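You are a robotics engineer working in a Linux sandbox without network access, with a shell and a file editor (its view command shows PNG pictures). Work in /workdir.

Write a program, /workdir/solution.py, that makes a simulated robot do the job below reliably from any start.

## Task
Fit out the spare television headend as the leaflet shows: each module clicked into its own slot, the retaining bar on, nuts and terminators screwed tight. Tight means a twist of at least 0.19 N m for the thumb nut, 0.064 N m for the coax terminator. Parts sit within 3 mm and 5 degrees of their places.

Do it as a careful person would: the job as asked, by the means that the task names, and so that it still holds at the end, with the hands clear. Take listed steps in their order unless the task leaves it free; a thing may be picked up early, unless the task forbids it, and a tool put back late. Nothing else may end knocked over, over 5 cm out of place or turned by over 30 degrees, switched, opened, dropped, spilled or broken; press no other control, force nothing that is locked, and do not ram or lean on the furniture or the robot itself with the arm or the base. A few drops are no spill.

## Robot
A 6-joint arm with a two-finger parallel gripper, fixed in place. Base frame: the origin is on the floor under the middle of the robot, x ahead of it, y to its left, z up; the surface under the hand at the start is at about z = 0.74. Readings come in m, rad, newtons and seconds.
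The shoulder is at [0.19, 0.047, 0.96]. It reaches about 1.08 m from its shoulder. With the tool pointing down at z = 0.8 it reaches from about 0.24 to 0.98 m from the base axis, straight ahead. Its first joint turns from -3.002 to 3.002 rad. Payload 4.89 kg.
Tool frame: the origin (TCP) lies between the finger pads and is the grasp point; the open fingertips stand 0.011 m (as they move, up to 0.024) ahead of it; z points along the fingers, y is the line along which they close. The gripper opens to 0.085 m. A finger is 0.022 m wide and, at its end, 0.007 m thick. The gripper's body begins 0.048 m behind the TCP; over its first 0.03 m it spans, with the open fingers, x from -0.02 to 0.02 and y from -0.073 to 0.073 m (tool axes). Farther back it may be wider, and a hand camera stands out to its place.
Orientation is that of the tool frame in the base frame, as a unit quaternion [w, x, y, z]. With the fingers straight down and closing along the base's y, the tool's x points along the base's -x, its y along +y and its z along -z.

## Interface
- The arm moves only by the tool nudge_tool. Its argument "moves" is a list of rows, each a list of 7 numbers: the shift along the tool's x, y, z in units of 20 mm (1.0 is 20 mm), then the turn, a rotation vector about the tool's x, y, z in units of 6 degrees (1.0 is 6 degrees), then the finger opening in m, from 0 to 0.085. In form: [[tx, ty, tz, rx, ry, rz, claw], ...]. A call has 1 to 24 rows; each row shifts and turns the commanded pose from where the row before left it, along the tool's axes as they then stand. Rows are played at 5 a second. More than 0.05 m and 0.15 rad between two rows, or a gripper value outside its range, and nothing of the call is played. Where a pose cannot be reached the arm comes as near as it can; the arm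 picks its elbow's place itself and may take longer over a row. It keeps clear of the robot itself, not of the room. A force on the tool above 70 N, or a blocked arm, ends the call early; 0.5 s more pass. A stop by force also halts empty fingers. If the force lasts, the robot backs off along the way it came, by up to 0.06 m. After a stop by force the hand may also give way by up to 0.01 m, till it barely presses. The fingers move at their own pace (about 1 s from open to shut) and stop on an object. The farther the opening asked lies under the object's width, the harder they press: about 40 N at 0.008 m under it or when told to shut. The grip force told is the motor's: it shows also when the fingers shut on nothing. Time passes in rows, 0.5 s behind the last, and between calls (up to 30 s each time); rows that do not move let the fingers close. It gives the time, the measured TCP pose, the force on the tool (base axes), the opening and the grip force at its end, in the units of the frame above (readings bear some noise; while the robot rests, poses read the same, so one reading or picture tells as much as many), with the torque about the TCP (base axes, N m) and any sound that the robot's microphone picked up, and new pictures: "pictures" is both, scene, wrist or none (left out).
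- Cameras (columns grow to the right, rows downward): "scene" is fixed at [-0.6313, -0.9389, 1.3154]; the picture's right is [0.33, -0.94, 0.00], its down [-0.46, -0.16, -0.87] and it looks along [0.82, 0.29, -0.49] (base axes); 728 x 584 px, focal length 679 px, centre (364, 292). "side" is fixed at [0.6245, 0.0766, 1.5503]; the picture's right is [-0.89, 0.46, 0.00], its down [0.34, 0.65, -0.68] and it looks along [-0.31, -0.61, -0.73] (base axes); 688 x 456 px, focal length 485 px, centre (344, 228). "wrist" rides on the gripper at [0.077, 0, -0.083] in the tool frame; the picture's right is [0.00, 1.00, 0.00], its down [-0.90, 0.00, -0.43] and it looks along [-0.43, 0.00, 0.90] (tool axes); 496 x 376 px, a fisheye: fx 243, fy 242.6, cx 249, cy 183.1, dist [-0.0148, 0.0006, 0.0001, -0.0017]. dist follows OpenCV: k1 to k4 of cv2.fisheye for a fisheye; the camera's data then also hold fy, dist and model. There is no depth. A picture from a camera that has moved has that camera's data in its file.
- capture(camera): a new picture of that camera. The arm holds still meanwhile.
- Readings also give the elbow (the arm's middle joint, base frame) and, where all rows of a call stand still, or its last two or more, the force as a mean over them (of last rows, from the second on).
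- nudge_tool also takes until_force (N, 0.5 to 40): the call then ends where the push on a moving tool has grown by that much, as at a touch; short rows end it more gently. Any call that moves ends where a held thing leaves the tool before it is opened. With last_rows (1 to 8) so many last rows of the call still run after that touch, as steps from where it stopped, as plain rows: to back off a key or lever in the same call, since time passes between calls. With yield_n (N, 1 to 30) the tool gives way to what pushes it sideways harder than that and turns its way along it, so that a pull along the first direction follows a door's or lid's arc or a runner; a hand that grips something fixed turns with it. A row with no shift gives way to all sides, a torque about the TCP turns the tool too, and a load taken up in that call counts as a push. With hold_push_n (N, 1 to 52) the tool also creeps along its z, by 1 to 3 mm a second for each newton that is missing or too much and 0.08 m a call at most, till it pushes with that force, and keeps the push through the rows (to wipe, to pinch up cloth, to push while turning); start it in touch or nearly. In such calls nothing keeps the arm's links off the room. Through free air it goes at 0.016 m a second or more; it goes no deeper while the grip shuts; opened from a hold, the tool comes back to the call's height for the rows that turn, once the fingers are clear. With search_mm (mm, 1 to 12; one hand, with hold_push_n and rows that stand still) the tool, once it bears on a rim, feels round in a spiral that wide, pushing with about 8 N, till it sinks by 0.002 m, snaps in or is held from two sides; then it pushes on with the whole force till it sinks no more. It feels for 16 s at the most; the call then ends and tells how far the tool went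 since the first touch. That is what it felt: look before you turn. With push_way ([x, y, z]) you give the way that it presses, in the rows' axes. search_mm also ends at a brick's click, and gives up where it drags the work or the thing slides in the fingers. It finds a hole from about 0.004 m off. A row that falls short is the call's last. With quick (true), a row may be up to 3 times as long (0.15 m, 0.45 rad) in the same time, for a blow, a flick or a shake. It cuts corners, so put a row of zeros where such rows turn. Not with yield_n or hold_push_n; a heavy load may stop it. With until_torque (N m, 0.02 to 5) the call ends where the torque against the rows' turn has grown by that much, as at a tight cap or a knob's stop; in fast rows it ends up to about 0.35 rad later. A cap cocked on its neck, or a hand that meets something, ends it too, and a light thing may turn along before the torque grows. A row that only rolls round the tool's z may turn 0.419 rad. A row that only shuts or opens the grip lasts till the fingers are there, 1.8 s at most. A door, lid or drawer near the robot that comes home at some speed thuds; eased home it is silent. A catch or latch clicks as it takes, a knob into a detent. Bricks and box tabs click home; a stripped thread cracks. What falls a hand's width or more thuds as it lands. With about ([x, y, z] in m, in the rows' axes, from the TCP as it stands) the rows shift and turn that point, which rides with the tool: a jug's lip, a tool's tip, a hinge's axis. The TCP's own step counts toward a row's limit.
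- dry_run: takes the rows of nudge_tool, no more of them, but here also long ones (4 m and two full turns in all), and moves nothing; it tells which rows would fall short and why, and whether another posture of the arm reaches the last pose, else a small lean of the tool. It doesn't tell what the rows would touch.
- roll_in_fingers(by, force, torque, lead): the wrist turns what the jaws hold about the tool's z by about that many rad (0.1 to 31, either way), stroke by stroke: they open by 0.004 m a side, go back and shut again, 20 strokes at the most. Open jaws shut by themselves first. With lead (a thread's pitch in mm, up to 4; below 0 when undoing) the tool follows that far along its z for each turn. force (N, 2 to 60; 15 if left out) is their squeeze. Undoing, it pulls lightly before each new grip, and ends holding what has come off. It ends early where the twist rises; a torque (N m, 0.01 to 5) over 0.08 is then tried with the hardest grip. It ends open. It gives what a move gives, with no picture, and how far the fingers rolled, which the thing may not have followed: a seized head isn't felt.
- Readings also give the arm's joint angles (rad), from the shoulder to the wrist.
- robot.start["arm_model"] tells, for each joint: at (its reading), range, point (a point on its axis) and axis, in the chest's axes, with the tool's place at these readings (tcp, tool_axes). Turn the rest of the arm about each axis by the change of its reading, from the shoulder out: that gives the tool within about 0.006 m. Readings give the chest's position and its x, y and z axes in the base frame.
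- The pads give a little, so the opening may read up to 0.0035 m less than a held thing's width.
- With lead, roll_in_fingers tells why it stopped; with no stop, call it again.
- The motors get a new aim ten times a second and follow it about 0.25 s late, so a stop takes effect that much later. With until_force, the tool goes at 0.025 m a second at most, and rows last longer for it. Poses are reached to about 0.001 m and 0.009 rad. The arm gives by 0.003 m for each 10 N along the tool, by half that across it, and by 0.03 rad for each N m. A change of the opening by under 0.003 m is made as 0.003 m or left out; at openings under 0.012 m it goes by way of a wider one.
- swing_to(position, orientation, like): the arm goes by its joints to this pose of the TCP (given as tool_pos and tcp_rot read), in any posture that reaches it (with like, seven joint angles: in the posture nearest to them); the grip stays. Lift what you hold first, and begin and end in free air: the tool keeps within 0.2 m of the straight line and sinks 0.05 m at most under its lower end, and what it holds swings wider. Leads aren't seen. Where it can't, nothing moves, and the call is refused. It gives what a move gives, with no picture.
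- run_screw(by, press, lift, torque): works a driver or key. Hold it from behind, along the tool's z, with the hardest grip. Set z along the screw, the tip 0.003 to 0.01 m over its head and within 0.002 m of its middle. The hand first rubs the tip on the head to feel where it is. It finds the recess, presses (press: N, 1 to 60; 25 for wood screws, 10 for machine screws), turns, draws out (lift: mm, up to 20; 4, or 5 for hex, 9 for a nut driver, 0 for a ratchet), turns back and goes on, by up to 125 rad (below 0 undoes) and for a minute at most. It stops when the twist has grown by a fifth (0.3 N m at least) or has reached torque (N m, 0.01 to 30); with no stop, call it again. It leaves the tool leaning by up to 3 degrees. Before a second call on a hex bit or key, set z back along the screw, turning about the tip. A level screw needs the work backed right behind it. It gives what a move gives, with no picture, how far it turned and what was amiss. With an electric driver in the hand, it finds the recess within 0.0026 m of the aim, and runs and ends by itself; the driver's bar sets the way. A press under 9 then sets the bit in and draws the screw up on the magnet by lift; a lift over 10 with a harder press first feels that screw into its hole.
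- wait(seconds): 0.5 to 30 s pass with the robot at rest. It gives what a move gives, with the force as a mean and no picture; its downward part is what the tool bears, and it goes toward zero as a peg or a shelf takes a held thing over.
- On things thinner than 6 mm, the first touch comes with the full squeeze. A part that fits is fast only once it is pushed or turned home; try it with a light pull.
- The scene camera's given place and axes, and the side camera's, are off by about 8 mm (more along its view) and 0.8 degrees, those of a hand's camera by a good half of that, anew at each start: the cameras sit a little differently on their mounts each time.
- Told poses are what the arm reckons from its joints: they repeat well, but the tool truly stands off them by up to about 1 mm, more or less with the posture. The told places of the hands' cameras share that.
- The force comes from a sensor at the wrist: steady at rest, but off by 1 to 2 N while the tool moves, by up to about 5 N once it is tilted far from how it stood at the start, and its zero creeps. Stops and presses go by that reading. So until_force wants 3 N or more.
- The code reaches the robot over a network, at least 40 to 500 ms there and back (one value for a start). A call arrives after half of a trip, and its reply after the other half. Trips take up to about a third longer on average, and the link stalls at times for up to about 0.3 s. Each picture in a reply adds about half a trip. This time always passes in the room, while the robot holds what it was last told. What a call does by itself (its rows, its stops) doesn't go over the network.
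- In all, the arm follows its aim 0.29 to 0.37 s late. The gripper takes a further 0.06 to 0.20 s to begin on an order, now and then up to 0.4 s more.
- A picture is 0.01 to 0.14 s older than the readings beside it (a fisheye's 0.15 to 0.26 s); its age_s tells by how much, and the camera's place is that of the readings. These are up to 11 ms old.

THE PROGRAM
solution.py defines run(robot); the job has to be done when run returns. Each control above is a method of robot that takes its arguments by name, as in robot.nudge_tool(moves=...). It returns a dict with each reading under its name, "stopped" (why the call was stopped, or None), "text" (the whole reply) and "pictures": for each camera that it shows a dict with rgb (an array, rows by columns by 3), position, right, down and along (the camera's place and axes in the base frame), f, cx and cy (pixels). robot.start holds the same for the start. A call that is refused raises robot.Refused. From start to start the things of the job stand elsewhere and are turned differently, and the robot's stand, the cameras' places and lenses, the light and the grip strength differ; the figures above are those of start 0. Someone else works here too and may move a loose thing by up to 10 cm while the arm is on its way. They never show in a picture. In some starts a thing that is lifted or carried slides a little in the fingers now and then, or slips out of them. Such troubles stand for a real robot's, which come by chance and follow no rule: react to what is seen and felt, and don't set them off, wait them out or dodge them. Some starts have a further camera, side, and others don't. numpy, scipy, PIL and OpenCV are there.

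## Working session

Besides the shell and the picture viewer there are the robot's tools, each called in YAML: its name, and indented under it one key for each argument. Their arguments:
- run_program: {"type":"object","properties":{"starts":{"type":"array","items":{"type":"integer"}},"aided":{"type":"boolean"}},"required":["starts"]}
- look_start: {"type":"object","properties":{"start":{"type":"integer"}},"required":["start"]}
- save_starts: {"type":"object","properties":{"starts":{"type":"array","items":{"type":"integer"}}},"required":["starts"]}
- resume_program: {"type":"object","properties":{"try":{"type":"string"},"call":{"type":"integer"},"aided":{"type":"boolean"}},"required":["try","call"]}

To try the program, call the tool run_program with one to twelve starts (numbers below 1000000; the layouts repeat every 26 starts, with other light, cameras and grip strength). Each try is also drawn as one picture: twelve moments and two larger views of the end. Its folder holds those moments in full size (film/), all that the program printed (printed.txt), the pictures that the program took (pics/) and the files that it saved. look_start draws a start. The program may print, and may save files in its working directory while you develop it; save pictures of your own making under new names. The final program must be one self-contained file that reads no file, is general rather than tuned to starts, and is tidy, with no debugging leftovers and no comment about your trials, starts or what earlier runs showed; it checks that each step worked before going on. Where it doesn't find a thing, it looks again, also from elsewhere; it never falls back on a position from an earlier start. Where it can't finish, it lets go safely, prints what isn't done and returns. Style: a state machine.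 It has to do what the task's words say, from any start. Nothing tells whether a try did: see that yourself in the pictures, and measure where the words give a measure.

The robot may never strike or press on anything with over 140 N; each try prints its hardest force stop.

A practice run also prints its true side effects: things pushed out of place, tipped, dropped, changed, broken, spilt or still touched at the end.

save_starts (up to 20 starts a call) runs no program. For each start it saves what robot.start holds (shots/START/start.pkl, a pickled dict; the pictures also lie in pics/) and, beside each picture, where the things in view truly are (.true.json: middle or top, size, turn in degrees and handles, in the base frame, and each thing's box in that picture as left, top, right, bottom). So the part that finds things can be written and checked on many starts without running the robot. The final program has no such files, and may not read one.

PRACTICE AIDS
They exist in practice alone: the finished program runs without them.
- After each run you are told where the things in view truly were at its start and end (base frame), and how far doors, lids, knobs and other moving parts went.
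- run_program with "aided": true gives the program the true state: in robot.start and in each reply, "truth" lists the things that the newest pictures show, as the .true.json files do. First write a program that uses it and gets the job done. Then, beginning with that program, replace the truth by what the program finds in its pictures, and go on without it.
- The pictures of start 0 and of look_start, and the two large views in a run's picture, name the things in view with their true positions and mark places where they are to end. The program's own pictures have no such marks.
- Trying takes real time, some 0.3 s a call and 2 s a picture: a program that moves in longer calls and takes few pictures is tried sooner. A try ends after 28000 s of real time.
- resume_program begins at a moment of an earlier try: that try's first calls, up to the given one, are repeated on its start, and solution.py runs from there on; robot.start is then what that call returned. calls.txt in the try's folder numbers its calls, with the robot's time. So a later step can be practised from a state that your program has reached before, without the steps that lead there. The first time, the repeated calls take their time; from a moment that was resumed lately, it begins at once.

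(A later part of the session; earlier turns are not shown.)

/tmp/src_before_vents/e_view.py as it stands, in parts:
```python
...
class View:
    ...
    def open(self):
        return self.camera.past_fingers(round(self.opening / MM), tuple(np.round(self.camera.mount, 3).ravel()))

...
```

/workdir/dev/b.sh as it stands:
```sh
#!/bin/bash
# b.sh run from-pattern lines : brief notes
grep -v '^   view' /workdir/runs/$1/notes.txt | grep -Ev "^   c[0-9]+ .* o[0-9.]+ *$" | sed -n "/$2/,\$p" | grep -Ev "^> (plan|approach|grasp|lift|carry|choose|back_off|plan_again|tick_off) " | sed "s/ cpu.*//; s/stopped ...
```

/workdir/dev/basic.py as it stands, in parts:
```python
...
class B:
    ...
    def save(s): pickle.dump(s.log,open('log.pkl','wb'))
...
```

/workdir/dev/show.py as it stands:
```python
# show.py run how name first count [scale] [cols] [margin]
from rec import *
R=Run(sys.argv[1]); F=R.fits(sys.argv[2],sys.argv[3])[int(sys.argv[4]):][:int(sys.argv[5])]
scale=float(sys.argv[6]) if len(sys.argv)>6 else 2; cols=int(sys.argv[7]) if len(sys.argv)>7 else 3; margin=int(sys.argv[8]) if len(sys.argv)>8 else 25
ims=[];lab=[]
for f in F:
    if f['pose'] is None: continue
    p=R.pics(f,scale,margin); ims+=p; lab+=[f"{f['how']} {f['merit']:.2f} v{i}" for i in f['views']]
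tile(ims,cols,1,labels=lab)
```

run_program:
  starts: [48,52,53,54,55,56,57,58,59,60,61,62]
  aided: true

```text
start 48: the program ran to its end; ended at 1798 s after 454 calls; force stops 0; side effects: none; picture: runs/020_start48/film.png
truly, at the start (base frame, m): retaining bar middle [0.209, -0.506, 0.747], turned -136.0 degrees; power module middle [0.388, -0.891, 0.763], turned 48.0 degrees; fan module middle [0.161, -0.963, 0.758], turned -107.0 degrees; channel card middle [0.775, -0.414, 0.799], turned -105.0 degrees; channel card middle [0.657, -0.429, 0.799], turned -105.0 degrees; channel card middle [0.788, -0.37, 0.799], turned -105.0 degrees; channel card middle [0.694, -0.296, 0.799], turned -105.0 degrees; channel card middle [0.763, -0.458, 0.799], turned -105.0 degrees; channel card middle [0.682, -0.34, 0.799], turned -105.0 degrees; blank filler middle [0.521, -0.369, 0.758], turned 93.0 degrees; thumb nut middle [0.188, -0.694, 0.748], turned 28.0 degrees; thumb nut middle [0.457, -0.736, 0.748], turned -115.0 degrees; coax terminator middle [0.08, -0.659, 0.747], turned 44.0 degrees; coax terminator middle [0.171, -0.616, 0.747], turned -174.0 degrees; headend chassis middle [0.438, -0.58, 0.799], turned -135.0 degrees
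truly, at the end (base frame, m): retaining bar middle [0.426, -0.531, 0.843], turned -135.0 degrees; power module middle [0.533, -0.482, 0.806], turned -135.0 degrees; fan module middle [0.374, -0.641, 0.806], turned -135.0 degrees; channel card middle [0.507, -0.509, 0.805], turned -135.0 degrees; channel card middle [0.489, -0.527, 0.805], turned -135.0 degrees; channel card middle [0.47, -0.545, 0.805], turned -135.0 degrees; channel card middle [0.452, -0.564, 0.805], turned -135.0 degrees; channel card middle [0.434, -0.582, 0.805], turned -135.0 degrees; channel card middle [0.415, -0.601, 0.805], turned -135.0 degrees; blank filler middle [0.397, -0.619, 0.809], turned -135.0 degrees; thumb nut middle [0.531, -0.425, 0.858], turned -36.0 degrees; thumb nut middle [0.319, -0.636, 0.858], turned 112.0 degrees; coax terminator middle [0.31, -0.686, 0.845], turned -126.0 degrees; coax terminator middle [0.339, -0.716, 0.845], turned 109.0 degrees; headend chassis middle [0.438, -0.58, 0.799], turned -135.0 degrees; module stand middle [0.278, -0.84, 0.758], turned -135.0 degrees
front terminator: it has swung in the fingers
The headend is fitted out.

start 52: the program ran to its end; ended at 2246 s after 593 calls; force stops 0; side effects: none; picture: runs/020_start52/film.png
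truly, at the start (base frame, m): retaining bar middle [0.315, -0.905, 0.747], turned 55.0 degrees; power module middle [0.368, -0.724, 0.763], turned 132.0 degrees; fan module middle [-0.075, -0.927, 0.758], turned 84.0 degrees; channel card middle [0.62, -0.391, 0.799], turned -120.0 degrees; channel card middle [0.501, -0.377, 0.799], turned -120.0 degrees; channel card middle [0.643, -0.351, 0.799], turned -120.0 degrees; channel card middle [0.57, -0.257, 0.799], turned -120.0 degrees; channel card middle [0.597, -0.431, 0.799], turned -120.0 degrees; channel card middle [0.547, -0.297, 0.799], turned -120.0 degrees; blank filler middle [0.306, -0.443, 0.752], turned 125.0 degrees; thumb nut middle [0.032, -0.697, 0.748], turned -93.0 degrees; thumb nut middle [0.088, -0.821, 0.748], turned 84.0 degrees; coax terminator middle [0.02, -0.869, 0.747], turned -56.0 degrees; coax terminator middle [0.05, -0.611, 0.747], turned -128.0 degrees; headend chassis middle [0.332, -0.615, 0.799], turned -135.0 degrees; card stand middle [0.585, -0.345, 0.758], turned -120.0 degrees
truly, at the end (base frame, m): retaining bar middle [0.319, -0.565, 0.843], turned 45.0 degrees; power module middle [0.426, -0.517, 0.807], turned -135.0 degrees; fan module middle [0.268, -0.676, 0.806], turned -135.0 degrees; channel card middle [0.401, -0.543, 0.806], turned -135.0 degrees; channel card middle [0.382, -0.561, 0.805], turned -135.0 degrees; channel card middle [0.364, -0.58, 0.805], turned -135.0 degrees; channel card middle [0.346, -0.599, 0.805], turned -135.0 degrees; channel card middle [0.327, -0.617, 0.805], turned -135.0 degrees; channel card middle [0.309, -0.635, 0.805], turned -135.0 degrees; blank filler middle [0.291, -0.654, 0.809], turned -135.0 degrees; thumb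 nut middle [0.424, -0.459, 0.858], turned -131.0 degrees; thumb nut middle [0.214, -0.672, 0.858], turned 50.0 degrees; coax terminator middle [0.234, -0.751, 0.845], turned 105.0 degrees; coax terminator middle [0.204, -0.721, 0.845], turned 57.0 degrees; headend chassis middle [0.332, -0.615, 0.799], turned -135.0 degrees; card stand middle [0.585, -0.345, 0.758], turned -120.0 degrees
blank filler: it did not go into its slot
power module: it is not in sight
power module: it is not in sight
power module: it is caught on something
power module: it is caught on something
power module: it is caught on something
power module: the fingers met something
power module: the fingers met something
power module: the fingers met something
Not done: power module, orange card, blue card, white card, green card, yellow card, blank filler, fan module, retaining bar, left thumb nut, right thumb nut, front terminator, rear terminator

start 53: the program ran to its end; ended at 2216 s after 588 calls; force stops 0; side effects: none; picture: runs/020_start53/film.png
truly, at the start (base frame, m): retaining bar middle [0.299, -0.402, 0.747], turned 19.0 degrees; power module middle [0.337, -0.849, 0.763], turned 51.0 degrees; fan module middle [0.026, -0.868, 0.758], turned -68.0 degrees; channel card middle [0.606, -0.336, 0.799], turned -130.0 degrees; channel card middle [0.493, -0.3, 0.799], turned -130.0 degrees; channel card middle [0.636, -0.301, 0.799], turned -130.0 degrees; channel card middle [0.582, -0.195, 0.799], turned -130.0 degrees; channel card middle [0.577, -0.371, 0.799], turned -130.0 degrees; channel card middle [0.552, -0.23, 0.799], turned -130.0 degrees; blank filler middle [0.438, -0.206, 0.752], turned 139.0 degrees; thumb nut middle [0.065, -0.706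, 0.748], turned -140.0 degrees; thumb nut middle [0.43, -0.703, 0.748], turned 132.0 degrees; coax terminator middle [0.125, -0.763, 0.747], turned -34.0 degrees; coax terminator middle [0.176, -0.58, 0.747], turned -21.0 degrees; headend chassis middle [0.368, -0.58, 0.799], turned -135.0 degrees; card stand middle [0.581, -0.284, 0.758], turned -130.0 degrees
truly, at the end (base frame, m): retaining bar middle [0.355, -0.531, 0.843], turned 45.0 degrees; power module middle [0.463, -0.482, 0.806], turned -135.0 degrees; fan module middle [0.303, -0.641, 0.806], turned -135.0 degrees; channel card middle [0.437, -0.509, 0.806], turned -135.0 degrees; channel card middle [0.418, -0.527, 0.805], turned -135.0 degrees; channel card middle [0.4, -0.545, 0.805], turned -135.0 degrees; channel card middle [0.382, -0.564, 0.805], turned -135.0 degrees; channel card middle [0.363, -0.582, 0.805], turned -135.0 degrees; channel card middle [0.345, -0.601, 0.805], turned -135.0 degrees; blank filler middle [0.326, -0.619, 0.81], turned -135.0 degrees; thumb nut middle [0.249, -0.636, 0.858], turned 166.0 degrees; thumb nut middle [0.46, -0.425, 0.858], turned 68.0 degrees; coax terminator middle [0.239, -0.686, 0.845], turned -155.0 degrees; coax terminator middle [0.269, -0.716, 0.845], turned 89.0 degrees; headend chassis middle [0.368, -0.58, 0.799], turned -135.0 degrees; card stand middle [0.581, -0.285, 0.758], turned -130.0 degrees
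orange card: it did not go into its slot
orange card: it did not go into its slot
purple card: it slipped out of the fingers
front terminator: it slipped out of the fingers
power module: the fingers did not close on it
power module: the fingers met something
power module: the fingers did not close on it
power module: the fingers did not close on it
power module: the fingers met something
power module: the fingers did not close on it
power module: the fingers did not close on it
power module: the fingers did not close on it
Not done: power module, orange card, blue card, white card, green card, yellow card, blank filler, fan module, retaining bar, left thumb nut, right thumb nut, front terminator, rear terminator

start 54: the program ran to its end; ended at 2014 s after 523 calls; force stops 0; side effects: none; picture: runs/020_start54/film.png
truly, at the start (base frame, m): retaining bar middle [0.557, -0.7, 0.747], turned 54.0 degrees; power module middle [0.157, -0.663, 0.763], turned 43.0 degrees; fan module middle [0.01, -0.761, 0.758], turned 34.0 degrees; channel card middle [0.686, -0.478, 0.799], turned -136.0 degrees; channel card middle [0.577, -0.431, 0.799], turned -136.0 degrees; channel card middle [0.719, -0.446, 0.799], turned -136.0 degrees; channel card middle [0.676, -0.335, 0.799], turned -136.0 degrees; channel card middle [0.653, -0.51, 0.799], turned -136.0 degrees; channel card middle [0.643, -0.367, 0.799], turned -136.0 degrees; blank filler middle [0.746, -0.264, 0.752], turned -110.0 degrees; thumb nut middle [0.509, -0.861, 0.748], turned 135.0 degrees; thumb nut middle [0.245, -0.61, 0.748], turned -174.0 degrees; coax terminator middle [0.093, -0.92, 0.747], turned -163.0 degrees; coax terminator middle [0.35, -0.91, 0.747], turned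 -109.0 degrees; headend chassis middle [0.403, -0.615, 0.799], turned -135.0 degrees
truly, at the end (base frame, m): retaining bar middle [0.389, -0.566, 0.843], turned 45.0 degrees; power module middle [0.498, -0.517, 0.806], turned -135.0 degrees; fan module middle [0.339, -0.677, 0.806], turned -135.0 degrees; channel card middle [0.472, -0.544, 0.805], turned -135.0 degrees; channel card middle [0.454, -0.562, 0.805], turned -135.0 degrees; channel card middle [0.435, -0.581, 0.805], turned -135.0 degrees; channel card middle [0.417, -0.599, 0.805], turned -135.0 degrees; channel card middle [0.399, -0.618, 0.805], turned -135.0 degrees; channel card middle [0.38, -0.636, 0.805], turned -135.0 degrees; blank filler middle [0.362, -0.654, 0.809], turned -135.0 degrees; thumb nut middle [0.284, -0.672, 0.858], turned 43.0 degrees; thumb nut middle [0.496, -0.46, 0.858], turned 93.0 degrees; coax terminator middle [0.528, -0.102, 0.747], turned 73.0 degrees; coax terminator middle [0.274, -0.721, 0.845], turned 106.0 degrees; leaflet middle [0.606, -0.964, 0.873], turned -134.0 degrees; module stand middle [0.242, -0.875, 0.758], turned -135.0 degrees
power module: it is not where it was
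left thumb nut: it slipped out of the fingers
rear terminator: it slipped out of the fingers
rear terminator: it is not where it was
rear terminator: the hand could not get at it
rear terminator: the hand could not get at it
rear terminator: the hand could not get at it
rear terminator: the hand could not get at it
rear terminator: the hand could not get at it
rear terminator: the hand could not get at it
rear terminator: the hand could not get at it
rear terminator: the hand could not get at it
rear terminator: the hand could not get at it
rear terminator: the hand could not get at it
Not done: rear terminator

start 55: the program ran to its end; ended at 1816 s after 436 calls; force stops 0; side effects: none; picture: runs/020_start55/film.png
truly, at the start (base frame, m): retaining bar middle [0.541, 0.534, 0.747], turned 154.0 degrees; power module middle [0.691, 0.008, 0.763], turned -179.0 degrees; fan module middle [0.555, 0.136, 0.758], turned -57.0 degrees; channel card middle [0.303, 0.777, 0.799], turned -30.0 degrees; channel card middle [0.288, 0.659, 0.799], turned -30.0 degrees; channel card middle [0.263, 0.8, 0.799], turned -30.0 degrees; channel card middle [0.169, 0.727, 0.799], turned -30.0 degrees; channel card middle [0.343, 0.754, 0.799], turned -30.0 degrees; channel card middle [0.209, 0.704, 0.799], turned -30.0 degrees; blank filler middle [0.198, 0.501, 0.752], turned 134.0 degrees; thumb nut middle [0.377, 0.372, 0.748], turned 160.0 degrees; thumb nut middle [0.615, 0.207, 0.748], turned 158.0 degrees; coax terminator middle [0.742, 0.384, 0.747], turned 134.0 degrees; coax terminator middle [0.472, 0.193, 0.747], turned -64.0 degrees; headend chassis middle [0.438, 0.438, 0.799], turned -45.0 degrees; module stand middle [0.698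, 0.278, 0.758], turned -45.0 degrees
truly, at the end (base frame, m): retaining bar middle [0.389, 0.426, 0.843], turned -45.0 degrees; power module middle [0.341, 0.533, 0.806], turned -45.0 degrees; fan module middle [0.5, 0.374, 0.806], turned -45.0 degrees; channel card middle [0.367, 0.507, 0.805], turned -45.0 degrees; channel card middle [0.385, 0.489, 0.805], turned -45.0 degrees; channel card middle [0.404, 0.47, 0.805], turned -45.0 degrees; channel card middle [0.422, 0.452, 0.805], turned -45.0 degrees; channel card middle [0.441, 0.434, 0.805], turned -45.0 degrees; channel card middle [0.459, 0.415, 0.805], turned -45.0 degrees; blank filler middle [0.478, 0.397, 0.809], turned -45.0 degrees; thumb nut middle [0.283, 0.531, 0.858], turned -152.0 degrees; thumb nut middle [0.495, 0.32, 0.858], turned 79.0 degrees; coax terminator middle [0.574, 0.339, 0.845], turned 46.0 degrees; coax terminator middle [0.544, 0.31, 0.845], turned -106.0 degrees; headend chassis middle [0.438, 0.438, 0.799], turned -45.0 degrees; leaflet middle [0.746, 0.656, 0.873], turned -38.0 degrees
The headend is fitted out.

start 56: the program ran to its end; ended at 2353 s after 564 calls; force stops 0; side effects: none; picture: runs/020_start56/film.png
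truly, at the start (base frame, m): retaining bar middle [0.652, -0.579, 0.747], turned 52.0 degrees; power module middle [0.429, -0.89, 0.763], turned -107.0 degrees; fan module middle [0.186, -0.997, 0.758], turned -124.0 degrees; channel card middle [0.652, -0.413, 0.799], turned -137.0 degrees; channel card middle [0.544, -0.363, 0.799], turned -137.0 degrees; channel card middle [0.686, -0.381, 0.799], turned -137.0 degrees; channel card middle [0.645, -0.269, 0.799], turned -137.0 degrees; channel card middle [0.619, -0.444, 0.799], turned -137.0 degrees; channel card middle [0.611, -0.301, 0.799], turned -137.0 degrees; blank filler middle [0.455, -0.321, 0.752], turned 140.0 degrees; thumb nut middle [0.231, -0.49, 0.748], turned -160.0 degrees; thumb nut middle [0.187, -0.813, 0.748], turned -69.0 degrees; coax terminator middle [0.05, -0.828, 0.747], turned 105.0 degrees; coax terminator middle [0.028, -0.875, 0.747], turned -170.0 degrees
truly, at the end (base frame, m): retaining bar middle [0.461, -0.565, 0.843], turned 45.0 degrees; power module middle [0.568, -0.517, 0.806], turned -135.0 degrees; fan module middle [0.409, -0.677, 0.806], turned -135.0 degrees; channel card middle [0.543, -0.544, 0.806], turned -135.0 degrees; channel card middle [0.524, -0.562, 0.805], turned -135.0 degrees; channel card middle [0.506, -0.58, 0.805], turned -135.0 degrees; channel card middle [0.488, -0.599, 0.805], turned -135.0 degrees; channel card middle [0.469, -0.617, 0.805], turned -135.0 degrees; channel card middle [0.45, -0.636, 0.805], turned -135.0 degrees; blank filler middle [0.432, -0.654, 0.809], turned -135.0 degrees; thumb nut middle [0.566, -0.46, 0.858], turned 92.0 degrees; thumb nut middle [0.355, -0.672, 0.858], turned -157.0 degrees; coax terminator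 middle [0.345, -0.721, 0.845], turned -92.0 degrees; coax terminator middle [0.375, -0.751, 0.845], turned 101.0 degrees; headend chassis middle [0.474, -0.615, 0.799], turned -135.0 degrees; card stand middle [0.633, -0.358, 0.758], turned -137.0 degrees
fan module: it slipped out of the fingers
rear terminator: it slipped out of the fingers
power module: the fingers met something
power module: the fingers met something
power module: the fingers met something
power module: the fingers met something
power module: the fingers met something
power module: the fingers met something
power module: the fingers met something
power module: the fingers met something
Not done: power module, orange card, blue card, white card, green card, yellow card, blank filler, fan module, retaining bar, left thumb nut, right thumb nut, front terminator, rear terminator

start 57: the program ran to its end; ended at 2290 s after 587 calls; force stops 0; side effects: none; picture: runs/020_start57/film.png
truly, at the start (base frame, m): retaining bar middle [0.528, -0.127, 0.747], turned 107.0 degrees; power module middle [0.662, -0.525, 0.763], turned -26.0 degrees; fan module middle [0.775, -0.705, 0.758], turned -154.0 degrees; channel card middle [0.779, 0.172, 0.799], turned -66.0 degrees; channel card middle [0.697, 0.085, 0.799], turned -66.0 degrees; channel card middle [0.76, 0.214, 0.799], turned -66.0 degrees; channel card middle [0.641, 0.212, 0.799], turned -66.0 degrees; channel card middle [0.797, 0.13, 0.799], turned -66.0 degrees; channel card middle [0.66, 0.17, 0.799], turned -66.0 degrees; blank filler middle [0.834, -0.104, 0.752], turned 36.0 degrees; thumb nut middle [0.554, -0.512, 0.748], turned 39.0 degrees; thumb nut middle [0.598, -0.64, 0.748], turned 100.0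 degrees; coax terminator middle [0.651, -0.716, 0.747], turned 91.0 degrees; coax terminator middle [0.606, -0.362, 0.747], turned 142.0 degrees; card stand middle [0.721, 0.172, 0.758], turned -66.0 degrees
truly, at the end (base frame, m): retaining bar middle [0.676, -0.174, 0.843], turned 90.0 degrees; power module middle [0.718, -0.064, 0.807], turned -90.0 degrees; fan module middle [0.718, -0.289, 0.806], turned -90.0 degrees; channel card middle [0.718, -0.101, 0.806], turned -90.0 degrees; channel card middle [0.718, -0.127, 0.805], turned -90.0 degrees; channel card middle [0.718, -0.153, 0.805], turned -90.0 degrees; channel card middle [0.718, -0.179, 0.805], turned -90.0 degrees; channel card middle [0.718, -0.205, 0.805], turned -90.0 degrees; channel card middle [0.718, -0.231, 0.805], turned -90.0 degrees; blank filler middle [0.718, -0.257, 0.809], turned -90.0 degrees; thumb nut middle [0.676, -0.025, 0.858], turned -8.0 degrees; thumb nut middle [0.676, -0.324, 0.858], turned 59.0 degrees; coax terminator middle [0.746, -0.366, 0.845], turned -47.0 degrees; coax terminator middle [0.704, -0.366, 0.845], turned -90.0 degrees; headend chassis middle [0.72, -0.2, 0.799], turned -90.0 degrees; card stand middle [0.721, 0.172, 0.758], turned -66.0 degrees
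rear terminator: the fingers did not close on it
rear terminator: it slipped out of the fingers
power module: it is caught on something
power module: it is not in sight
power module: it is caught on something
power module: the fingers did not close on it
power module: the fingers did not close on it
power module: the fingers did not close on it
power module: the fingers met something
power module: the fingers did not close on it
Not done: power module, orange card, blue card, white card, green card, yellow card, blank filler, fan module, retaining bar, left thumb nut, right thumb nut, front terminator, rear terminator

start 58: the program ran to its end; ended at 2503 s after 570 calls; force stops 0; side effects: none; picture: runs/020_start58/film.png
truly, at the start (base frame, m): retaining bar middle [0.258, -0.436, 0.747], turned -147.0 degrees; power module middle [-0.051, -0.955, 0.763], turned 88.0 degrees; fan module middle [0.491, -0.762, 0.758], turned 12.0 degrees; channel card middle [0.67, -0.507, 0.799], turned -144.0 degrees; channel card middle [0.568, -0.445, 0.799], turned -144.0 degrees; channel card middle [0.707, -0.481, 0.799], turned -144.0 degrees; channel card middle [0.68, -0.364, 0.799], turned -144.0 degrees; channel card middle [0.632, -0.534, 0.799], turned -144.0 degrees; channel card middle [0.643, -0.391, 0.799], turned -144.0 degrees; blank filler middle [0.637, -0.636, 0.752], turned 125.0 degrees; thumb nut middle [0.053, -0.643, 0.748], turned -61.0 degrees; thumb nut middle [0.094, -0.848, 0.748], turned -129.0 degrees; coax terminator middle [0.151, -0.661, 0.747], turned 86.0 degrees; coax terminator middle [-0.001, -0.712, 0.747], turned 140.0 degrees; headend chassis middle [0.368, -0.651, 0.799], turned -135.0 degrees
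truly, at the end (base frame, m): retaining bar middle [0.355, -0.602, 0.843], turned -135.0 degrees; power module middle [0.462, -0.553, 0.806], turned -135.0 degrees; fan module middle [0.303, -0.712, 0.806], turned -135.0 degrees; channel card middle [0.437, -0.58, 0.805], turned -135.0 degrees; channel card middle [0.418, -0.598, 0.805], turned -135.0 degrees; channel card middle [0.4, -0.616, 0.805], turned -135.0 degrees; channel card middle [0.382, -0.635, 0.805], turned -135.0 degrees; channel card middle [0.363, -0.653, 0.805], turned -135.0 degrees; channel card middle [0.345, -0.671, 0.805], turned -135.0 degrees; blank filler middle [0.326, -0.69, 0.809], turned -135.0 degrees; thumb nut middle [0.249, -0.707, 0.858], turned -96.0 degrees; thumb nut middle [0.46, -0.496, 0.858], turned 159.0 degrees; coax terminator middle [0.239, -0.757, 0.845], turned -138.0 degrees; coax terminator middle [0.269, -0.786, 0.845], turned 28.0 degrees; leaflet middle [0.643, -0.905, 0.873], turned -141.0 degrees; headend chassis middle [0.368, -0.651, 0.799], turned -135.0 degrees
power module: it is not in sight
power module: it is not in sight
power module: it is not in sight
power module: it is not in sight
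power module: it is not in sight
power module: it is not in sight
power module: it is not in sight
power module: it is not in sight
Not done: power module, orange card, blue card, white card, green card, yellow card, blank filler, fan module, retaining bar, left thumb nut, right thumb nut, front terminator, rear terminator

start 59: the program ran to its end; ended at 2523 s after 631 calls; force stops 0; side effects: none; picture: runs/020_start59/film.png
truly, at the start (base frame, m): retaining bar middle [0.688, -0.577, 0.747], turned 55.0 degrees; power module middle [0.318, -0.463, 0.763], turned -158.0 degrees; fan module middle [0.202, -0.915, 0.758], turned 117.0 degrees; channel card middle [0.722, -0.308, 0.799], turned -148.0 degrees; channel card middle [0.625, -0.239, 0.799], turned -148.0 degrees; channel card middle [0.761, -0.284, 0.799], turned -148.0 degrees; channel card middle [0.743, -0.166, 0.799], turned -148.0 degrees; channel card middle [0.683, -0.332, 0.799], turned -148.0 degrees; channel card middle [0.703, -0.19, 0.799], turned -148.0 degrees; blank filler middle [0.576, -0.15, 0.752], turned -139.0 degrees; thumb nut middle [0.05, -0.696, 0.748], turned 25.0 degrees; thumb nut middle [0.295, -0.654, 0.748], turned 35.0 degrees; coax terminator middle [0.514, -0.666, 0.747], turned 164.0 degrees; coax terminator middle [0.496, -0.745, 0.747], turned 145.0 degrees
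truly, at the end (base frame, m): retaining bar middle [0.496, -0.459, 0.843], turned 45.0 degrees; power module middle [0.603, -0.411, 0.807], turned -135.0 degrees; fan module middle [0.445, -0.57, 0.806], turned -135.0 degrees; channel card middle [0.577, -0.437, 0.805], turned -135.0 degrees; channel card middle [0.559, -0.455, 0.805], turned -135.0 degrees; channel card middle [0.541, -0.474, 0.805], turned -135.0 degrees; channel card middle [0.522, -0.492, 0.805], turned -135.0 degrees; channel card middle [0.504, -0.511, 0.805], turned -135.0 degrees; channel card middle [0.485, -0.529, 0.805], turned -135.0 degrees; blank filler middle [0.467, -0.548, 0.809], turned -135.0 degrees; thumb nut middle [0.39, -0.566, 0.858], turned -10.0 degrees; thumb nut middle [0.6, -0.353, 0.858], turned 83.0 degrees; coax terminator middle [0.41, -0.645, 0.845], turned -124.0 degrees; coax terminator middle [0.38, -0.615, 0.845], turned 130.0 degrees; headend chassis middle [0.509, -0.508, 0.799], turned -135.0 degrees; card stand middle [0.714, -0.251, 0.758], turned -148.0 degrees
power module: it is not in sight
power module: it is caught on something
power module: it is caught on something
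power module: it is caught on something
power module: it is caught on something
power module: it is caught on something
power module: it is caught on something
power module: it is caught on something
Not done: power module, orange card, blue card, white card, green card, yellow card, blank filler, fan module, retaining bar, left thumb nut, right thumb nut, front terminator, rear terminator

start 60: the program ran to its end; ended at 2674 s after 707 calls; force stops 0; side effects: none; picture: runs/020_start60/film.png
truly, at the start (base frame, m): retaining bar middle [0.407, 0.308, 0.747], turned -102.0 degrees; power module middle [0.82, 0.346, 0.763], turned 112.0 degrees; fan module middle [0.572, -0.107, 0.758], turned -61.0 degrees; channel card middle [0.648, 0.643, 0.799], turned -83.0 degrees; channel card middle [0.544, 0.584, 0.799], turned -83.0 degrees; channel card middle [0.642, 0.689, 0.799], turned -83.0 degrees; channel card middle [0.527, 0.721, 0.799], turned -83.0 degrees; channel card middle [0.653, 0.597, 0.799], turned -83.0 degrees; channel card middle [0.533, 0.675, 0.799], turned -83.0 degrees; blank filler middle [0.442, 0.532, 0.752], turned 44.0 degrees; thumb nut middle [0.583, 0.083, 0.748], turned -103.0 degrees; thumb nut middle [0.868, 0.217, 0.748], turned -13.0 degrees; coax terminator middle [0.921, -0.012, 0.747], turned -23.0 degrees; coax terminator middle [0.686, -0.053, 0.747], turned -151.0 degrees
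truly, at the end (base frame, m): retaining bar middle [0.625, 0.376, 0.843], turned -90.0 degrees; power module middle [0.668, 0.485, 0.807], turned -90.0 degrees; fan module middle [0.668, 0.261, 0.806], turned -90.0 degrees; channel card middle [0.668, 0.449, 0.806], turned -90.0 degrees; channel card middle [0.668, 0.423, 0.805], turned -90.0 degrees; channel card middle [0.668, 0.397, 0.805], turned -90.0 degrees; channel card middle [0.668, 0.371, 0.805], turned -90.0 degrees; channel card middle [0.668, 0.345, 0.805], turned -90.0 degrees; channel card middle [0.668, 0.319, 0.805], turned -90.0 degrees; blank filler middle [0.668, 0.293, 0.809], turned -90.0 degrees; thumb nut middle [0.626, 0.525, 0.858], turned -40.0 degrees; thumb nut middle [0.626, 0.226, 0.858], turned 41.0 degrees; coax terminator middle [0.696, 0.184, 0.845], turned 139.0 degrees; coax terminator middle [0.654, 0.184, 0.845], turned 32.0 degrees; headend chassis middle [0.67, 0.35, 0.799], turned -90.0 degrees; card stand middle [0.592, 0.659, 0.758], turned -83.0 degrees
white card: it slipped out of the fingers
green card: it did not go into its slot
fan module: it is not where it was
front terminator: it has swung in the fingers
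front terminator: it has swung in the fingers
front terminator: it has been taken anew many times
front terminator: it has swung in the fingers
front terminator: it slipped out of the fingers
front terminator: it has swung in the fingers
rear terminator: it slipped out of the fingers
power module: it is not in sight
power module: the fingers met something
power module: it is caught on something
power module: the fingers met something
power module: the fingers met something
power module: the fingers met something
power module: the fingers met something
power module: the fingers met something
Not done: power module, orange card, blue card, white card, green card, yellow card, blank filler, fan module, retaining bar, left thumb nut, right thumb nut, front terminator, rear terminator

start 61: the program ran to its end; ended at 2149 s after 572 calls; force stops 0; side effects: none; picture: runs/020_start61/film.png
truly, at the start (base frame, m): retaining bar middle [0.355, 0.388, 0.747], turned 114.0 degrees; power module middle [0.738, 0.121, 0.763], turned -30.0 degrees; fan module middle [0.483, -0.16, 0.758], turned -175.0 degrees; channel card middle [0.733, 0.562, 0.799], turned -91.0 degrees; channel card middle [0.623, 0.517, 0.799], turned -91.0 degrees; channel card middle [0.734, 0.608, 0.799], turned -91.0 degrees; channel card middle [0.624, 0.655, 0.799], turned -91.0 degrees; channel card middle [0.733, 0.516, 0.799], turned -91.0 degrees; channel card middle [0.624, 0.609, 0.799], turned -91.0 degrees; blank filler middle [0.359, 0.462, 0.761], turned 18.0 degrees; thumb nut middle [0.583, -0.188, 0.748], turned 111.0 degrees; thumb nut middle [0.455, 0.135, 0.748], turned 164.0 degrees; coax terminator middle [0.754, -0.013, 0.747], turned -63.0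 degrees; coax terminator middle [0.277, -0.065, 0.747], turned -107.0 degrees; module stand middle [0.64, -0.047, 0.758], turned -90.0 degrees; headend chassis middle [0.57, 0.25, 0.799], turned -90.0 degrees
truly, at the end (base frame, m): retaining bar middle [0.526, 0.275, 0.843], turned 90.0 degrees; power module middle [0.568, 0.386, 0.806], turned -90.0 degrees; fan module middle [0.568, 0.161, 0.806], turned -90.0 degrees; channel card middle [0.568, 0.349, 0.806], turned -90.0 degrees; channel card middle [0.568, 0.323, 0.805], turned -90.0 degrees; channel card middle [0.568, 0.297, 0.805], turned -90.0 degrees; channel card middle [0.568, 0.271, 0.805], turned -90.0 degrees; channel card middle [0.568, 0.245, 0.805], turned -90.0 degrees; channel card middle [0.568, 0.219, 0.805], turned -90.0 degrees; blank filler middle [0.568, 0.193, 0.809], turned -90.0 degrees; thumb nut middle [0.526, 0.126, 0.858], turned 61.0 degrees; thumb nut middle [0.526, 0.425, 0.858], turned -122.0 degrees; coax terminator middle [0.554, 0.084, 0.845], turned -173.0 degrees; coax terminator middle [0.596, 0.084, 0.845], turned 130.0 degrees; headend chassis middle [0.57, 0.25, 0.799], turned -90.0 degrees; card stand middle [0.68, 0.585, 0.758], turned -91.0 degrees
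white card: it did not go into its slot
blank filler: it did not go into its slot
blank filler: it did not go into its slot
blank filler: it did not go into its slot
retaining bar: it slipped out of the fingers
power module: the fingers met something
power module: the fingers met something
power module: the fingers met something
power module: the fingers met something
power module: the fingers met something
power module: the fingers met something
power module: the fingers met something
power module: the fingers met something
Not done: power module, orange card, blue card, white card, green card, yellow card, blank filler, fan module, retaining bar, left thumb nut, right thumb nut, front terminator, rear terminator

start 62: the program ran to its end; ended at 3052 s after 731 calls; force stops 0; side effects: none; picture: runs/020_start62/film.png
truly, at the start (base frame, m): retaining bar middle [0.506, -0.088, 0.747], turned -79.0 degrees; power module middle [0.729, -0.566, 0.763], turned -62.0 degrees; fan module middle [0.783, -0.235, 0.758], turned 29.0 degrees; channel card middle [0.714, 0.232, 0.799], turned -102.0 degrees; channel card middle [0.597, 0.21, 0.799], turned -102.0 degrees; channel card middle [0.724, 0.277, 0.799], turned -102.0 degrees; channel card middle [0.626, 0.345, 0.799], turned -102.0 degrees; channel card middle [0.705, 0.187, 0.799], turned -102.0 degrees; channel card middle [0.617, 0.3, 0.799], turned -102.0 degrees; blank filler middle [0.768, 0.057, 0.752], turned 62.0 degrees; thumb nut middle [0.425, -0.196, 0.748], turned 127.0 degrees; thumb nut middle [0.724, -0.057, 0.748], turned 57.0 degrees; coax terminator middle [0.781, -0.343, 0.747], turned -108.0 degrees; coax terminator middle [0.373, -0.306, 0.747], turned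 113.0 degrees; card stand middle [0.667, 0.266, 0.758], turned -102.0 degrees
truly, at the end (base frame, m): retaining bar middle [0.576, -0.074, 0.843], turned -90.0 degrees; power module middle [0.618, 0.036, 0.807], turned -90.0 degrees; fan module middle [0.618, -0.189, 0.806], turned -90.0 degrees; channel card middle [0.618, -0.001, 0.805], turned -90.0 degrees; channel card middle [0.618, -0.027, 0.805], turned -90.0 degrees; channel card middle [0.618, -0.053, 0.805], turned -90.0 degrees; channel card middle [0.618, -0.079, 0.805], turned -90.0 degrees; channel card middle [0.618, -0.105, 0.805], turned -90.0 degrees; channel card middle [0.618, -0.131, 0.805], turned -90.0 degrees; blank filler middle [0.618, -0.157, 0.809], turned -90.0 degrees; thumb nut middle [0.576, 0.075, 0.858], turned 34.0 degrees; thumb nut middle [0.576, -0.224, 0.858], turned 103.0 degrees; coax terminator middle [0.646, -0.266, 0.845], turned -180.0 degrees; coax terminator middle [0.604, -0.266, 0.845], turned 135.0 degrees; headend chassis middle [0.62, -0.1, 0.799], turned -90.0 degrees; card stand middle [0.669, 0.27, 0.758], turned -103.0 degrees
blank filler: it did not go into its slot
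blank filler: it did not go into its slot
blank filler: it did not go into its slot
blank filler: it slipped out of the fingers
blank filler: it did not go into its slot
blank filler: it did not go into its slot
blank filler: it did not go into its slot
blank filler: it slipped out of the fingers
front terminator: it has swung in the fingers
power module: it is not in sight
power module: it is not in sight
power module: it is not in sight
power module: it is not in sight
power module: it is not in sight
power module: the hand could not get at it
power module: it is caught on something
power module: it is caught on something
Not done: power module, orange card, blue card, white card, green card, yellow card, blank filler, fan module, retaining bar, left thumb nut, right thumb nut, front terminator, rear terminator
```

```bash
cd /workdir; for s in 48 52 53 55 57; do echo == $s; grep -E "^  press" runs/020_start$s/notes.txt | awk '{printf "%s %s| ", $2, $3 $4 $5}' | cut -c1-300; echo; grep -A18 -m1 "^> review" runs/020_start$s/notes.txt | grep -E "follow|find" | cut -c1-120;  done; grep -h "^  review" runs/020_start{48,55,54}/notes.txt | awk '{printf "%s:%s ", $2, $4}'; W=200 dev/b.sh 020_start54 'rear terminator: it slipped' 40 | grep -Ev "^  (polish|confirm)"
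```

```text
== 48
0.2 snap| 0.0 snap| 0.0 snap| -0.1 snap| 0.1 snap| -0.1 snap| -0.1 snap| 0.0 snap| 0.3 snap| 

  follow chassis 0.83 at[0,0,59] tilt0 moved 0.6 TRUE[1.0,-0.1,-1.1] cpu191
== 52
0.2 snap| 0.2 snap| 0.0 snap| 0.1 snap| 0.1 snap| -0.1 snap| -0.2 snap| 0.1 snap| 0.1 snap| 

  follow chassis 0.72 at[0,0,59] tilt0 moved 396.2 TRUE[-0.9,0.6,-1.0] cpu195
  find chassis 0.56 at[-29,0,59] tilt0 moved 424.4 TRUE[-21.4,-20.2,-0.6] cpu197
== 53
0.1 snap| -0.0 snap| -0.1 snap| -0.1 snap| 0.0 snap| -0.2 snap| 0.0 snap| 0.2 snap| 0.1 snap| 

  follow chassis 0.71 at[0,-1,59] tilt0 moved 396.6 TRUE[-1.1,-1.1,-0.8] cpu200
  find chassis 0.71 at[0,-1,59] tilt0 moved 396.6 TRUE[-1.1,-1.1,-0.8] cpu202
== 55
0.3 snap| 0.0 snap| 0.1 snap| -0.1 snap| 0.0 snap| 0.0 snap| 0.0 snap| -0.1 snap| -0.1 snap| 

  follow chassis 0.71 at[0,0,59] tilt0 moved 1.3 TRUE[-0.2,-1.1,-0.6] cpu156
  find chassis 0.57 at[-222,0,59] tilt0 moved 612.8 TRUE[156.0,-157.6,-0.8] cpu161
== 57
0.1 snap| -0.0 snap| -0.0 snap| 0.1 snap| -0.1 snap| 0.1 snap| -0.2 snap| 0.1 snap| 0.3 snap| 

  follow chassis 0.70 at[-1,0,59] tilt0 moved 396.8 TRUE[0.4,-1.9,-1.0] cpu167
  find chassis 0.65 at[-12,0,59] tilt0 moved 407.8 TRUE[0.4,-13.5,-0.8] cpu168
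power:0.85 orange:0.63 blue:0.74 white:0.74 green:0.81 purple:0.77 yellow:0.76 blank:0.66 fan:0.76 retaining:0.76 left:nut right:nut front:0.38 rear:0.41 power:0.85 orange:0.75 blue:0.73 white:0.81 green:0.86 purple:0.74 yellow:0.79 blank:0.66 fan:0.75 retaining:0.73 left:nut right:nut front:0.36 rear:0.43 !! rear terminator: it slipped out of the fingers
   c437 p[340.6,-556.3,999.7] d[0.2,0.2,-0.3] F[-0.8,-0.2,0.4] o0.0385 {uf25}  
> search rear terminator t1800
  find rear terminator 0.41 at[32,-40,66] tilt79 TRUE[-78.7,-110.0,37.8]
  follow card stand 0.95 at[-322,51,17] tilt0 moved 0.4 TRUE[-0.7,0.9,-0.8]
  follow module stand 0.93 at[297,70,18] tilt0 moved 0.4
  find rear terminator 0.40 at[754,194,8] tilt128 TRUE[267.3,565.8,95.5]
  find rear terminator 0.64 at[219,311,55] tilt112 TRUE[-193.8,270.0,48.2]
> inspect rear terminator t1849
  follow rear terminator 0.36 at[219,310,55] tilt68 moved 20.3 TRUE[-193.9,269.8,48.8]
  find rear terminator 0.65 at[221,319,36] tilt19 moved 32.9 TRUE[-198.2,277.4,67.5]
!! rear terminator: it is not where it was
   c452 p[430.6,-959.4,868.6] d[-0.1,0.2,0.4] F[0.0,-0.6,-1.7] o0.0851 {uf25}  
> inspect rear terminator t1871
  follow rear terminator 0.77 at[221,319,36] tilt18 moved 0.4 TRUE[-198.4,277.6,67.6]
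  hole None -0.14832687377929688
> drag rear terminator t1879
!! rear terminator: the hand could not get at it
   c455 p[455.7,-952.2,848.4] d[-0.2,0.3,-0.4] F[0.5,-1.5,-0.8] o0.0851 {uf25}  
> inspect rear terminator t1885
  follow rear terminator 0.80 at[221,319,35] tilt18 moved 0.7 TRUE[-198.5,277.6,68.3]
  hole None -0.07721567153930664
> drag rear terminator t1893
!! rear terminator: the hand could not get at it
   c458 p[456.2,-953.3,848.4] d[-0.0,0.1,-0.2] F[-0.2,-0.7,-1.5] o0.0851 {uf25}  
> inspect rear terminator t1899
  follow rear terminator 0.76 at[221,319,35] tilt19 moved 0.5 TRUE[-198.6,277.5,68.0]
  hole None -0.11764192581176758
> drag rear terminator t1906
!! rear terminator: the hand could not get at it
   c461 p[441.2,-951.3,913.4] d[-0.1,0.5,0.1] F[-0.5,-0.7,-1.0] o0.0851 {uf25}  
> inspect rear terminator t1913
  follow rear terminator 0.78 at[221,319,36] tilt19 moved 0.1 TRUE[-198.5,277.4,67.8]
  hole None -0.1519603729248047
> drag rear terminator t1920
!! rear terminator: the hand could not get at it
```

```bash
cd /workdir && grep -B12 "rear terminator: it slipped" runs/020_start54/notes.txt | cut -c1-220; cd dev; python show.py 020_start54 follow rear 4 1 3 2 40; python - <<'EOF'
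from PIL import Image
import glob
a=Image.open('/workdir/dev/a.png'); f=sorted(glob.glob('/workdir/runs/020_start54/film/*'))[-1]; b=Image.open(f)
W=Image.new('RGB',(max(a.width,b.width),a.height+b.height)); W.paste(a,(0,0)); W.paste(b,(0,a.height)); W.save('/workdir/dev/a.png'); print(W.size)
EOF
```

```text
   c431 t1784.4 n21 p[80.6,-879.5,823.7] d[-0.1,0.5,-0.6] r[-1,4,0] F[0.7,-0.4,0.1] o0.0385   
   view 126
  confirm rear terminator 0.94 at[434,-3,7] tilt90 moved 0.6 TRUE[-0.7,1.1,-1.9] cpu238
  level rear terminator 1.00 at[435,-3,7] tilt90 moved 0.0 TRUE[-0.6,1.5,-1.9] cpu238
> grasp rear terminator t1784 w2560
   c432 t1785.6 n1 p[83.7,-886.6,811.5] d[0.5,0.4,0.2] r[1,-4,-2] F[0.2,-0.1,0.4] o0.0385   
   c433 t1789.1 n14 p[89.7,-908.5,772.1] d[-0.0,0.1,-0.2] r[1,-4,0] F[0.3,-0.7,0.5] o0.0385 {'until_force': 6}  
   c434 t1790.5 n1 p[89.7,-908.4,772.3] d[-0.0,0.2,-0.0] r[1,-4,-1] F[0.3,-0.4,0.7] o0.02   
> lift rear terminator t1790 w2565
   c435 t1792.4 n6 p[89.8,-908.6,797.4] d[0.1,-0.0,0.1] r[1,-4,0] F[0.2,-0.8,-0.9] o0.02 {'until_force': 15}  
> carry rear terminator t1792 w2568
   c436 t1798.4 n19 p[340.4,-556.5,980.0] d[-9.2,-49.9,-8.3] r[-30,-29,-56] F[-0.8,0.1,0.7] o0.0103  stopped in row 18: the held thing left the tool; the commanded pose is now the measured one {'heard': 'thud, thud'}
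!! rear terminator: it slipped out of the fingers
(672, 718)
```

View /workdir/dev/a.png

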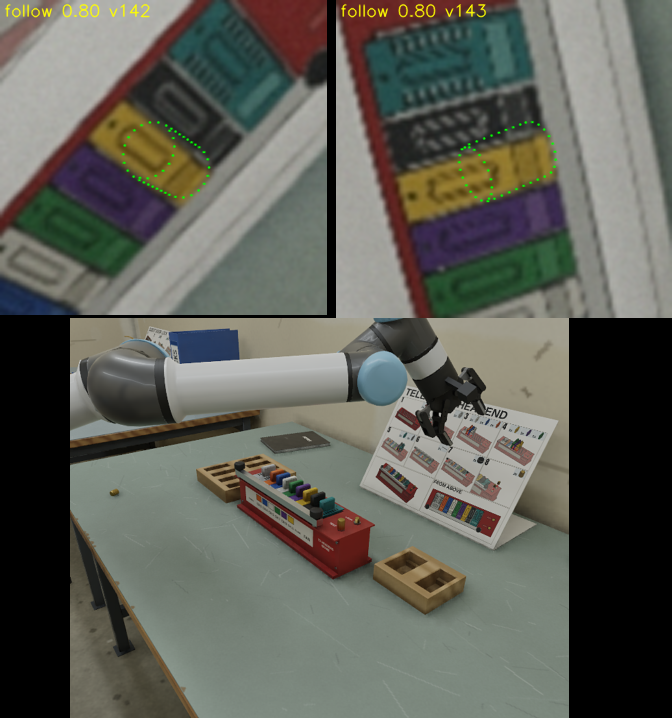

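```bash
cd /workdir && cat src/f3_search.py | sed -n 1,118p; cat dev/rec.py; sed -n '/^COLOURS/,/^}/p;/def shows/,/^$/p' src/e_view.py
```

```text
from f2_kinds import *  # BUILD-DROP
from tracing import *  # BUILD-DROP


# --------------------------------------------------------------------------------------------
# Rough poses, from a kind's colour and silhouette
# --------------------------------------------------------------------------------------------
CELL = 0.005


def grid(T, half_x, half_y):
    """Points of the plane z = 0 of a frame, a cell apart."""
    x, y = np.meshgrid(np.arange(-half_x, half_x, CELL), np.arange(-half_y, half_y, CELL))
    return apply(T, np.dstack([x, y, 0 * x]))


class Sighting:
    """Where one view shows a colour, and how far it sees before known things, or `alike` coloured ones, bar the way."""

    def __init__(self, view, colour, others=(), alike=()):
        rays = view.camera.rays[1::3, 1::3]
        ends = apply(view.pose, 3 * rays.reshape(-1, 3))
        depth = 3 * sight(view.eye, ends, others, MM) * (sight(view.eye, ends, alike, 2.5 * MM) == 1)
        depth = cv2.resize(np.float32(depth).reshape(rays.shape[:2]), view.camera.size, interpolation=cv2.INTER_NEAREST)
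        self.view, self.back = view, inv(view.pose)
        self.layers = np.dstack([view.shows(colour), view.open, depth])

    def at(self, points):
        """For points in the camera's frame: whether the view sees them, and whether it sees the colour there."""
        colour, free, depth = np.moveaxis(sample(self.layers, self.view.camera.project(points)), -1, 0)
        seen = free * (np.einsum("...i,...i", points, points) < (depth + 4 * MM) ** 2)
        return seen, seen * colour

    def areas(self, poses, facets):
        """For each pose of a surface: the area of its silhouette, of what is in sight, and of the colour in that."""
        points, normals = (np.float32(part) for part in facets)
        poses = np.float32(self.back @ poses)
        turn, origin = poses[:, :3, :3], poses[:, None, :3, 3]
        placed = points @ turn.transpose(0, 2, 1) + origin
        facing = -(np.sum(points * normals, axis=1) + (origin @ turn)[:, 0] @ normals.T)
        area = np.maximum(facing, 0) / np.sqrt(np.einsum("...i,...i", placed, placed))
        return [np.sum(area * part, axis=1) for part in (1, *self.at(placed))]

    def edges(self, poses, creases):
        """For each pose of a shape: the length of its edges in sight, and of those that lie near the picture's."""
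        points, steps, faces = (np.float32(part) for part in creases[:3])
        poses = np.float32(self.back @ poses)
        turn, origin = poses[:, :3, :3], poses[:, None, :3, 3]
        placed = points @ turn.transpose(0, 2, 1) + origin
        front = sum(np.sum(points * normals, axis=1) + (origin @ turn)[:, 0] @ normals.T < 0 for normals in faces.transpose(1, 0, 2))
        camera = self.view.camera
        pixels = camera.project(placed)
        du, dv = np.moveaxis(camera.project(placed + steps @ turn.transpose(0, 2, 1)) - pixels, -1, 0)
        length = np.sqrt(du * du + dv * dv) * ((front == 1) | ((front == 2) & ~creases[3])) * self.at(placed)[0]
        pixels[..., 1] += np.round(np.arctan2(dv, du) / (30 * DEG)) % 6 * camera.size[1]
        near = 1 / (1 + sample(self.view.edge_distances, pixels) / np.float32(8))
        return length.sum(axis=1), np.sum(length * near, axis=1)


def glow(sightings, points):
    """The share of the views that see the colour at each point."""
    seen, coloured = sum((np.array(s.at(np.float32(apply(s.back, points)))) for s in sightings), np.zeros((2, *points.shape[:-1]), np.float32))
    return coloured / (seen + 0.3)


def likeness(kind, sightings, poses):
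    """For each pose: the overlap of the silhouette and the colour near it, as a share of their union."""
    poses = np.asarray(poses)
    whole, seen, inside = np.sum([s.areas(poses, kind.facets) for s in sightings], axis=0)
    around = np.sum([s.areas(poses, kind.halo)[2] for s in sightings], axis=0)
    return inside / (seen + np.maximum(around - inside, 0) + 0.15 * (whole - seen) + 1e-12)


def rating(kind, sightings, poses):
    seen, near = np.sum([s.edges(poses, kind.creases) for s in sightings], axis=0)
    return np.sqrt(likeness(kind, sightings, poses) + 0.05) * near / (seen + 10)


def nudged(poses, centre, shifts, turns):
    """The poses, each shifted and turned about its centre."""
    out = poses.copy()
    out[:, :3, :3] = Rotation.from_rotvec(turns).as_matrix() @ poses[:, :3, :3]
    out[:, :3, 3] += (poses - out)[:, :3, :3] @ centre + shifts
    return out


SLIDING, TUMBLING = (1, 1, 0, 0, 0, 1), (1, 1, 1, 1, 1, 1)


def climb(kind, sightings, seeds, freedom, rng):
    """Improves the likeliest seeds of each attitude by trial, with the given shifts and turns."""
    scores = np.concatenate([rating(kind, sightings, part) for part in np.array_split(seeds, len(seeds) // 200 + 1)])
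    step = np.repeat([0.2 * kind.girth, 0.25 * kind.girth / kind.shape.radius], 3) * freedom
    rounds = 3 * sum(freedom) + 1
    for scale, count in zip(np.geomspace(1, 0.08, rounds), np.linspace(20, 6, rounds).astype(int)):
        best = kind.unlike(seeds, scores, count, 0.4 * kind.girth)
        seeds, scores = seeds[best], scores[best]
        moves = rng.normal(size=(12 * len(best), 6)) * step * scale * (rng.random((12 * len(best), 6)) < 0.7)
        trials = nudged(np.repeat(seeds, 12, axis=0), kind.shape.centre, moves[:, :3], moves[:, 3:])
        rated = rating(kind, sightings, trials).reshape(-1, 12)
        better = rated.max(axis=1) > scores
        seeds[better] = trials[12 * np.arange(len(best)) + rated.argmax(axis=1)][better]
        scores[better] = rated.max(axis=1)[better]
    return seeds


def patches_of_colour(kind, sightings, floor, heights, allowed=True):
    """Yields the clouds of points over the floor grid that may hold a thing's centre, the likeliest first."""
    points = floor + np.reshape(heights, (-1, 1, 1, 1)) * UP
    layers = glow(sightings, points)
    size = kind.girth / CELL
    peaks = np.array([cv2.GaussianBlur(layer, (0, 0), 0.25 * size) - cv2.GaussianBlur(layer, (0, 0), 0.8 * size) for layer in layers]) * allowed
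    while peaks.max() > 0.06:
        peak = np.unravel_index(peaks.argmax(), peaks.shape)
        distance = np.linalg.norm(points[..., :2] - points[peak][:2], axis=-1)
        near = (distance < kind.shape.radius + CELL) & (layers > 0.5 * layers[distance < 0.5 * kind.girth].max())
        yield points[near], layers[near] ** 3 / np.sum(layers[near] ** 3)
        peaks[distance < kind.girth + CELL] = 0
import sys,glob,pickle,time; sys.path.insert(0,'/workdir/src'); sys.path.insert(0,'/workdir/dev')
from i_job import *
from tile import tile
from data import draw
LOG.on='print'
def records(run):
    f=open(f'/workdir/runs/{run}/log.pkl','rb')
    while True:
        try: yield pickle.load(f)
        except Exception: return
class Run:
    def __init__(s,run):
        s.V={}; s.F=[]; s.cam=None; s.truth={}
        for r in records(run):
            if r['kind']=='view':
                p=dict(r['pic']); p['rgb']=cv2.imdecode(p['rgb'],1)
                s.cam=s.cam or Camera(p,r['tool']); v=s.V[r['id']]=View(s.cam,p,r['tool'],r['opening']); v.id=r['id']; v.truth=r['truth']; v.call=r['call']
            elif r['kind']=='fit': s.F.append(r)
    def scene(s,f):
        sc=Scene(); sc.table=f['table']; s.cam.correction=f['correction']; s.cam.table_tone=f['tone']
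        for t in sc.things: t.pose=f['poses'][t.name]
        return sc,next(t for t in sc.things if t.name==f['name']),[s.V[i] for i in f['views']]
    def fits(s,how=None,name=''): return [f for f in s.F if (how is None or f['how'] in how.split(',')) and name in f['name']]
    def pics(s,f,scale=2,margin=25):
        sc,t,vs=s.scene(f); return [draw(v,[(t.shape,f['pose'])]+([(t.shape,f['expected'])] if f['expected'] is not None else []),scale,margin) for v in vs]
    def shows(self, colour):
        """How well each pixel fits a colour, from 0 to 1."""
        if colour not in self.colours:
            self.colours[colour] = (255 * self.judge(colour)).astype(np.uint8)
        return self.colours[colour] / np.float32(255)
```

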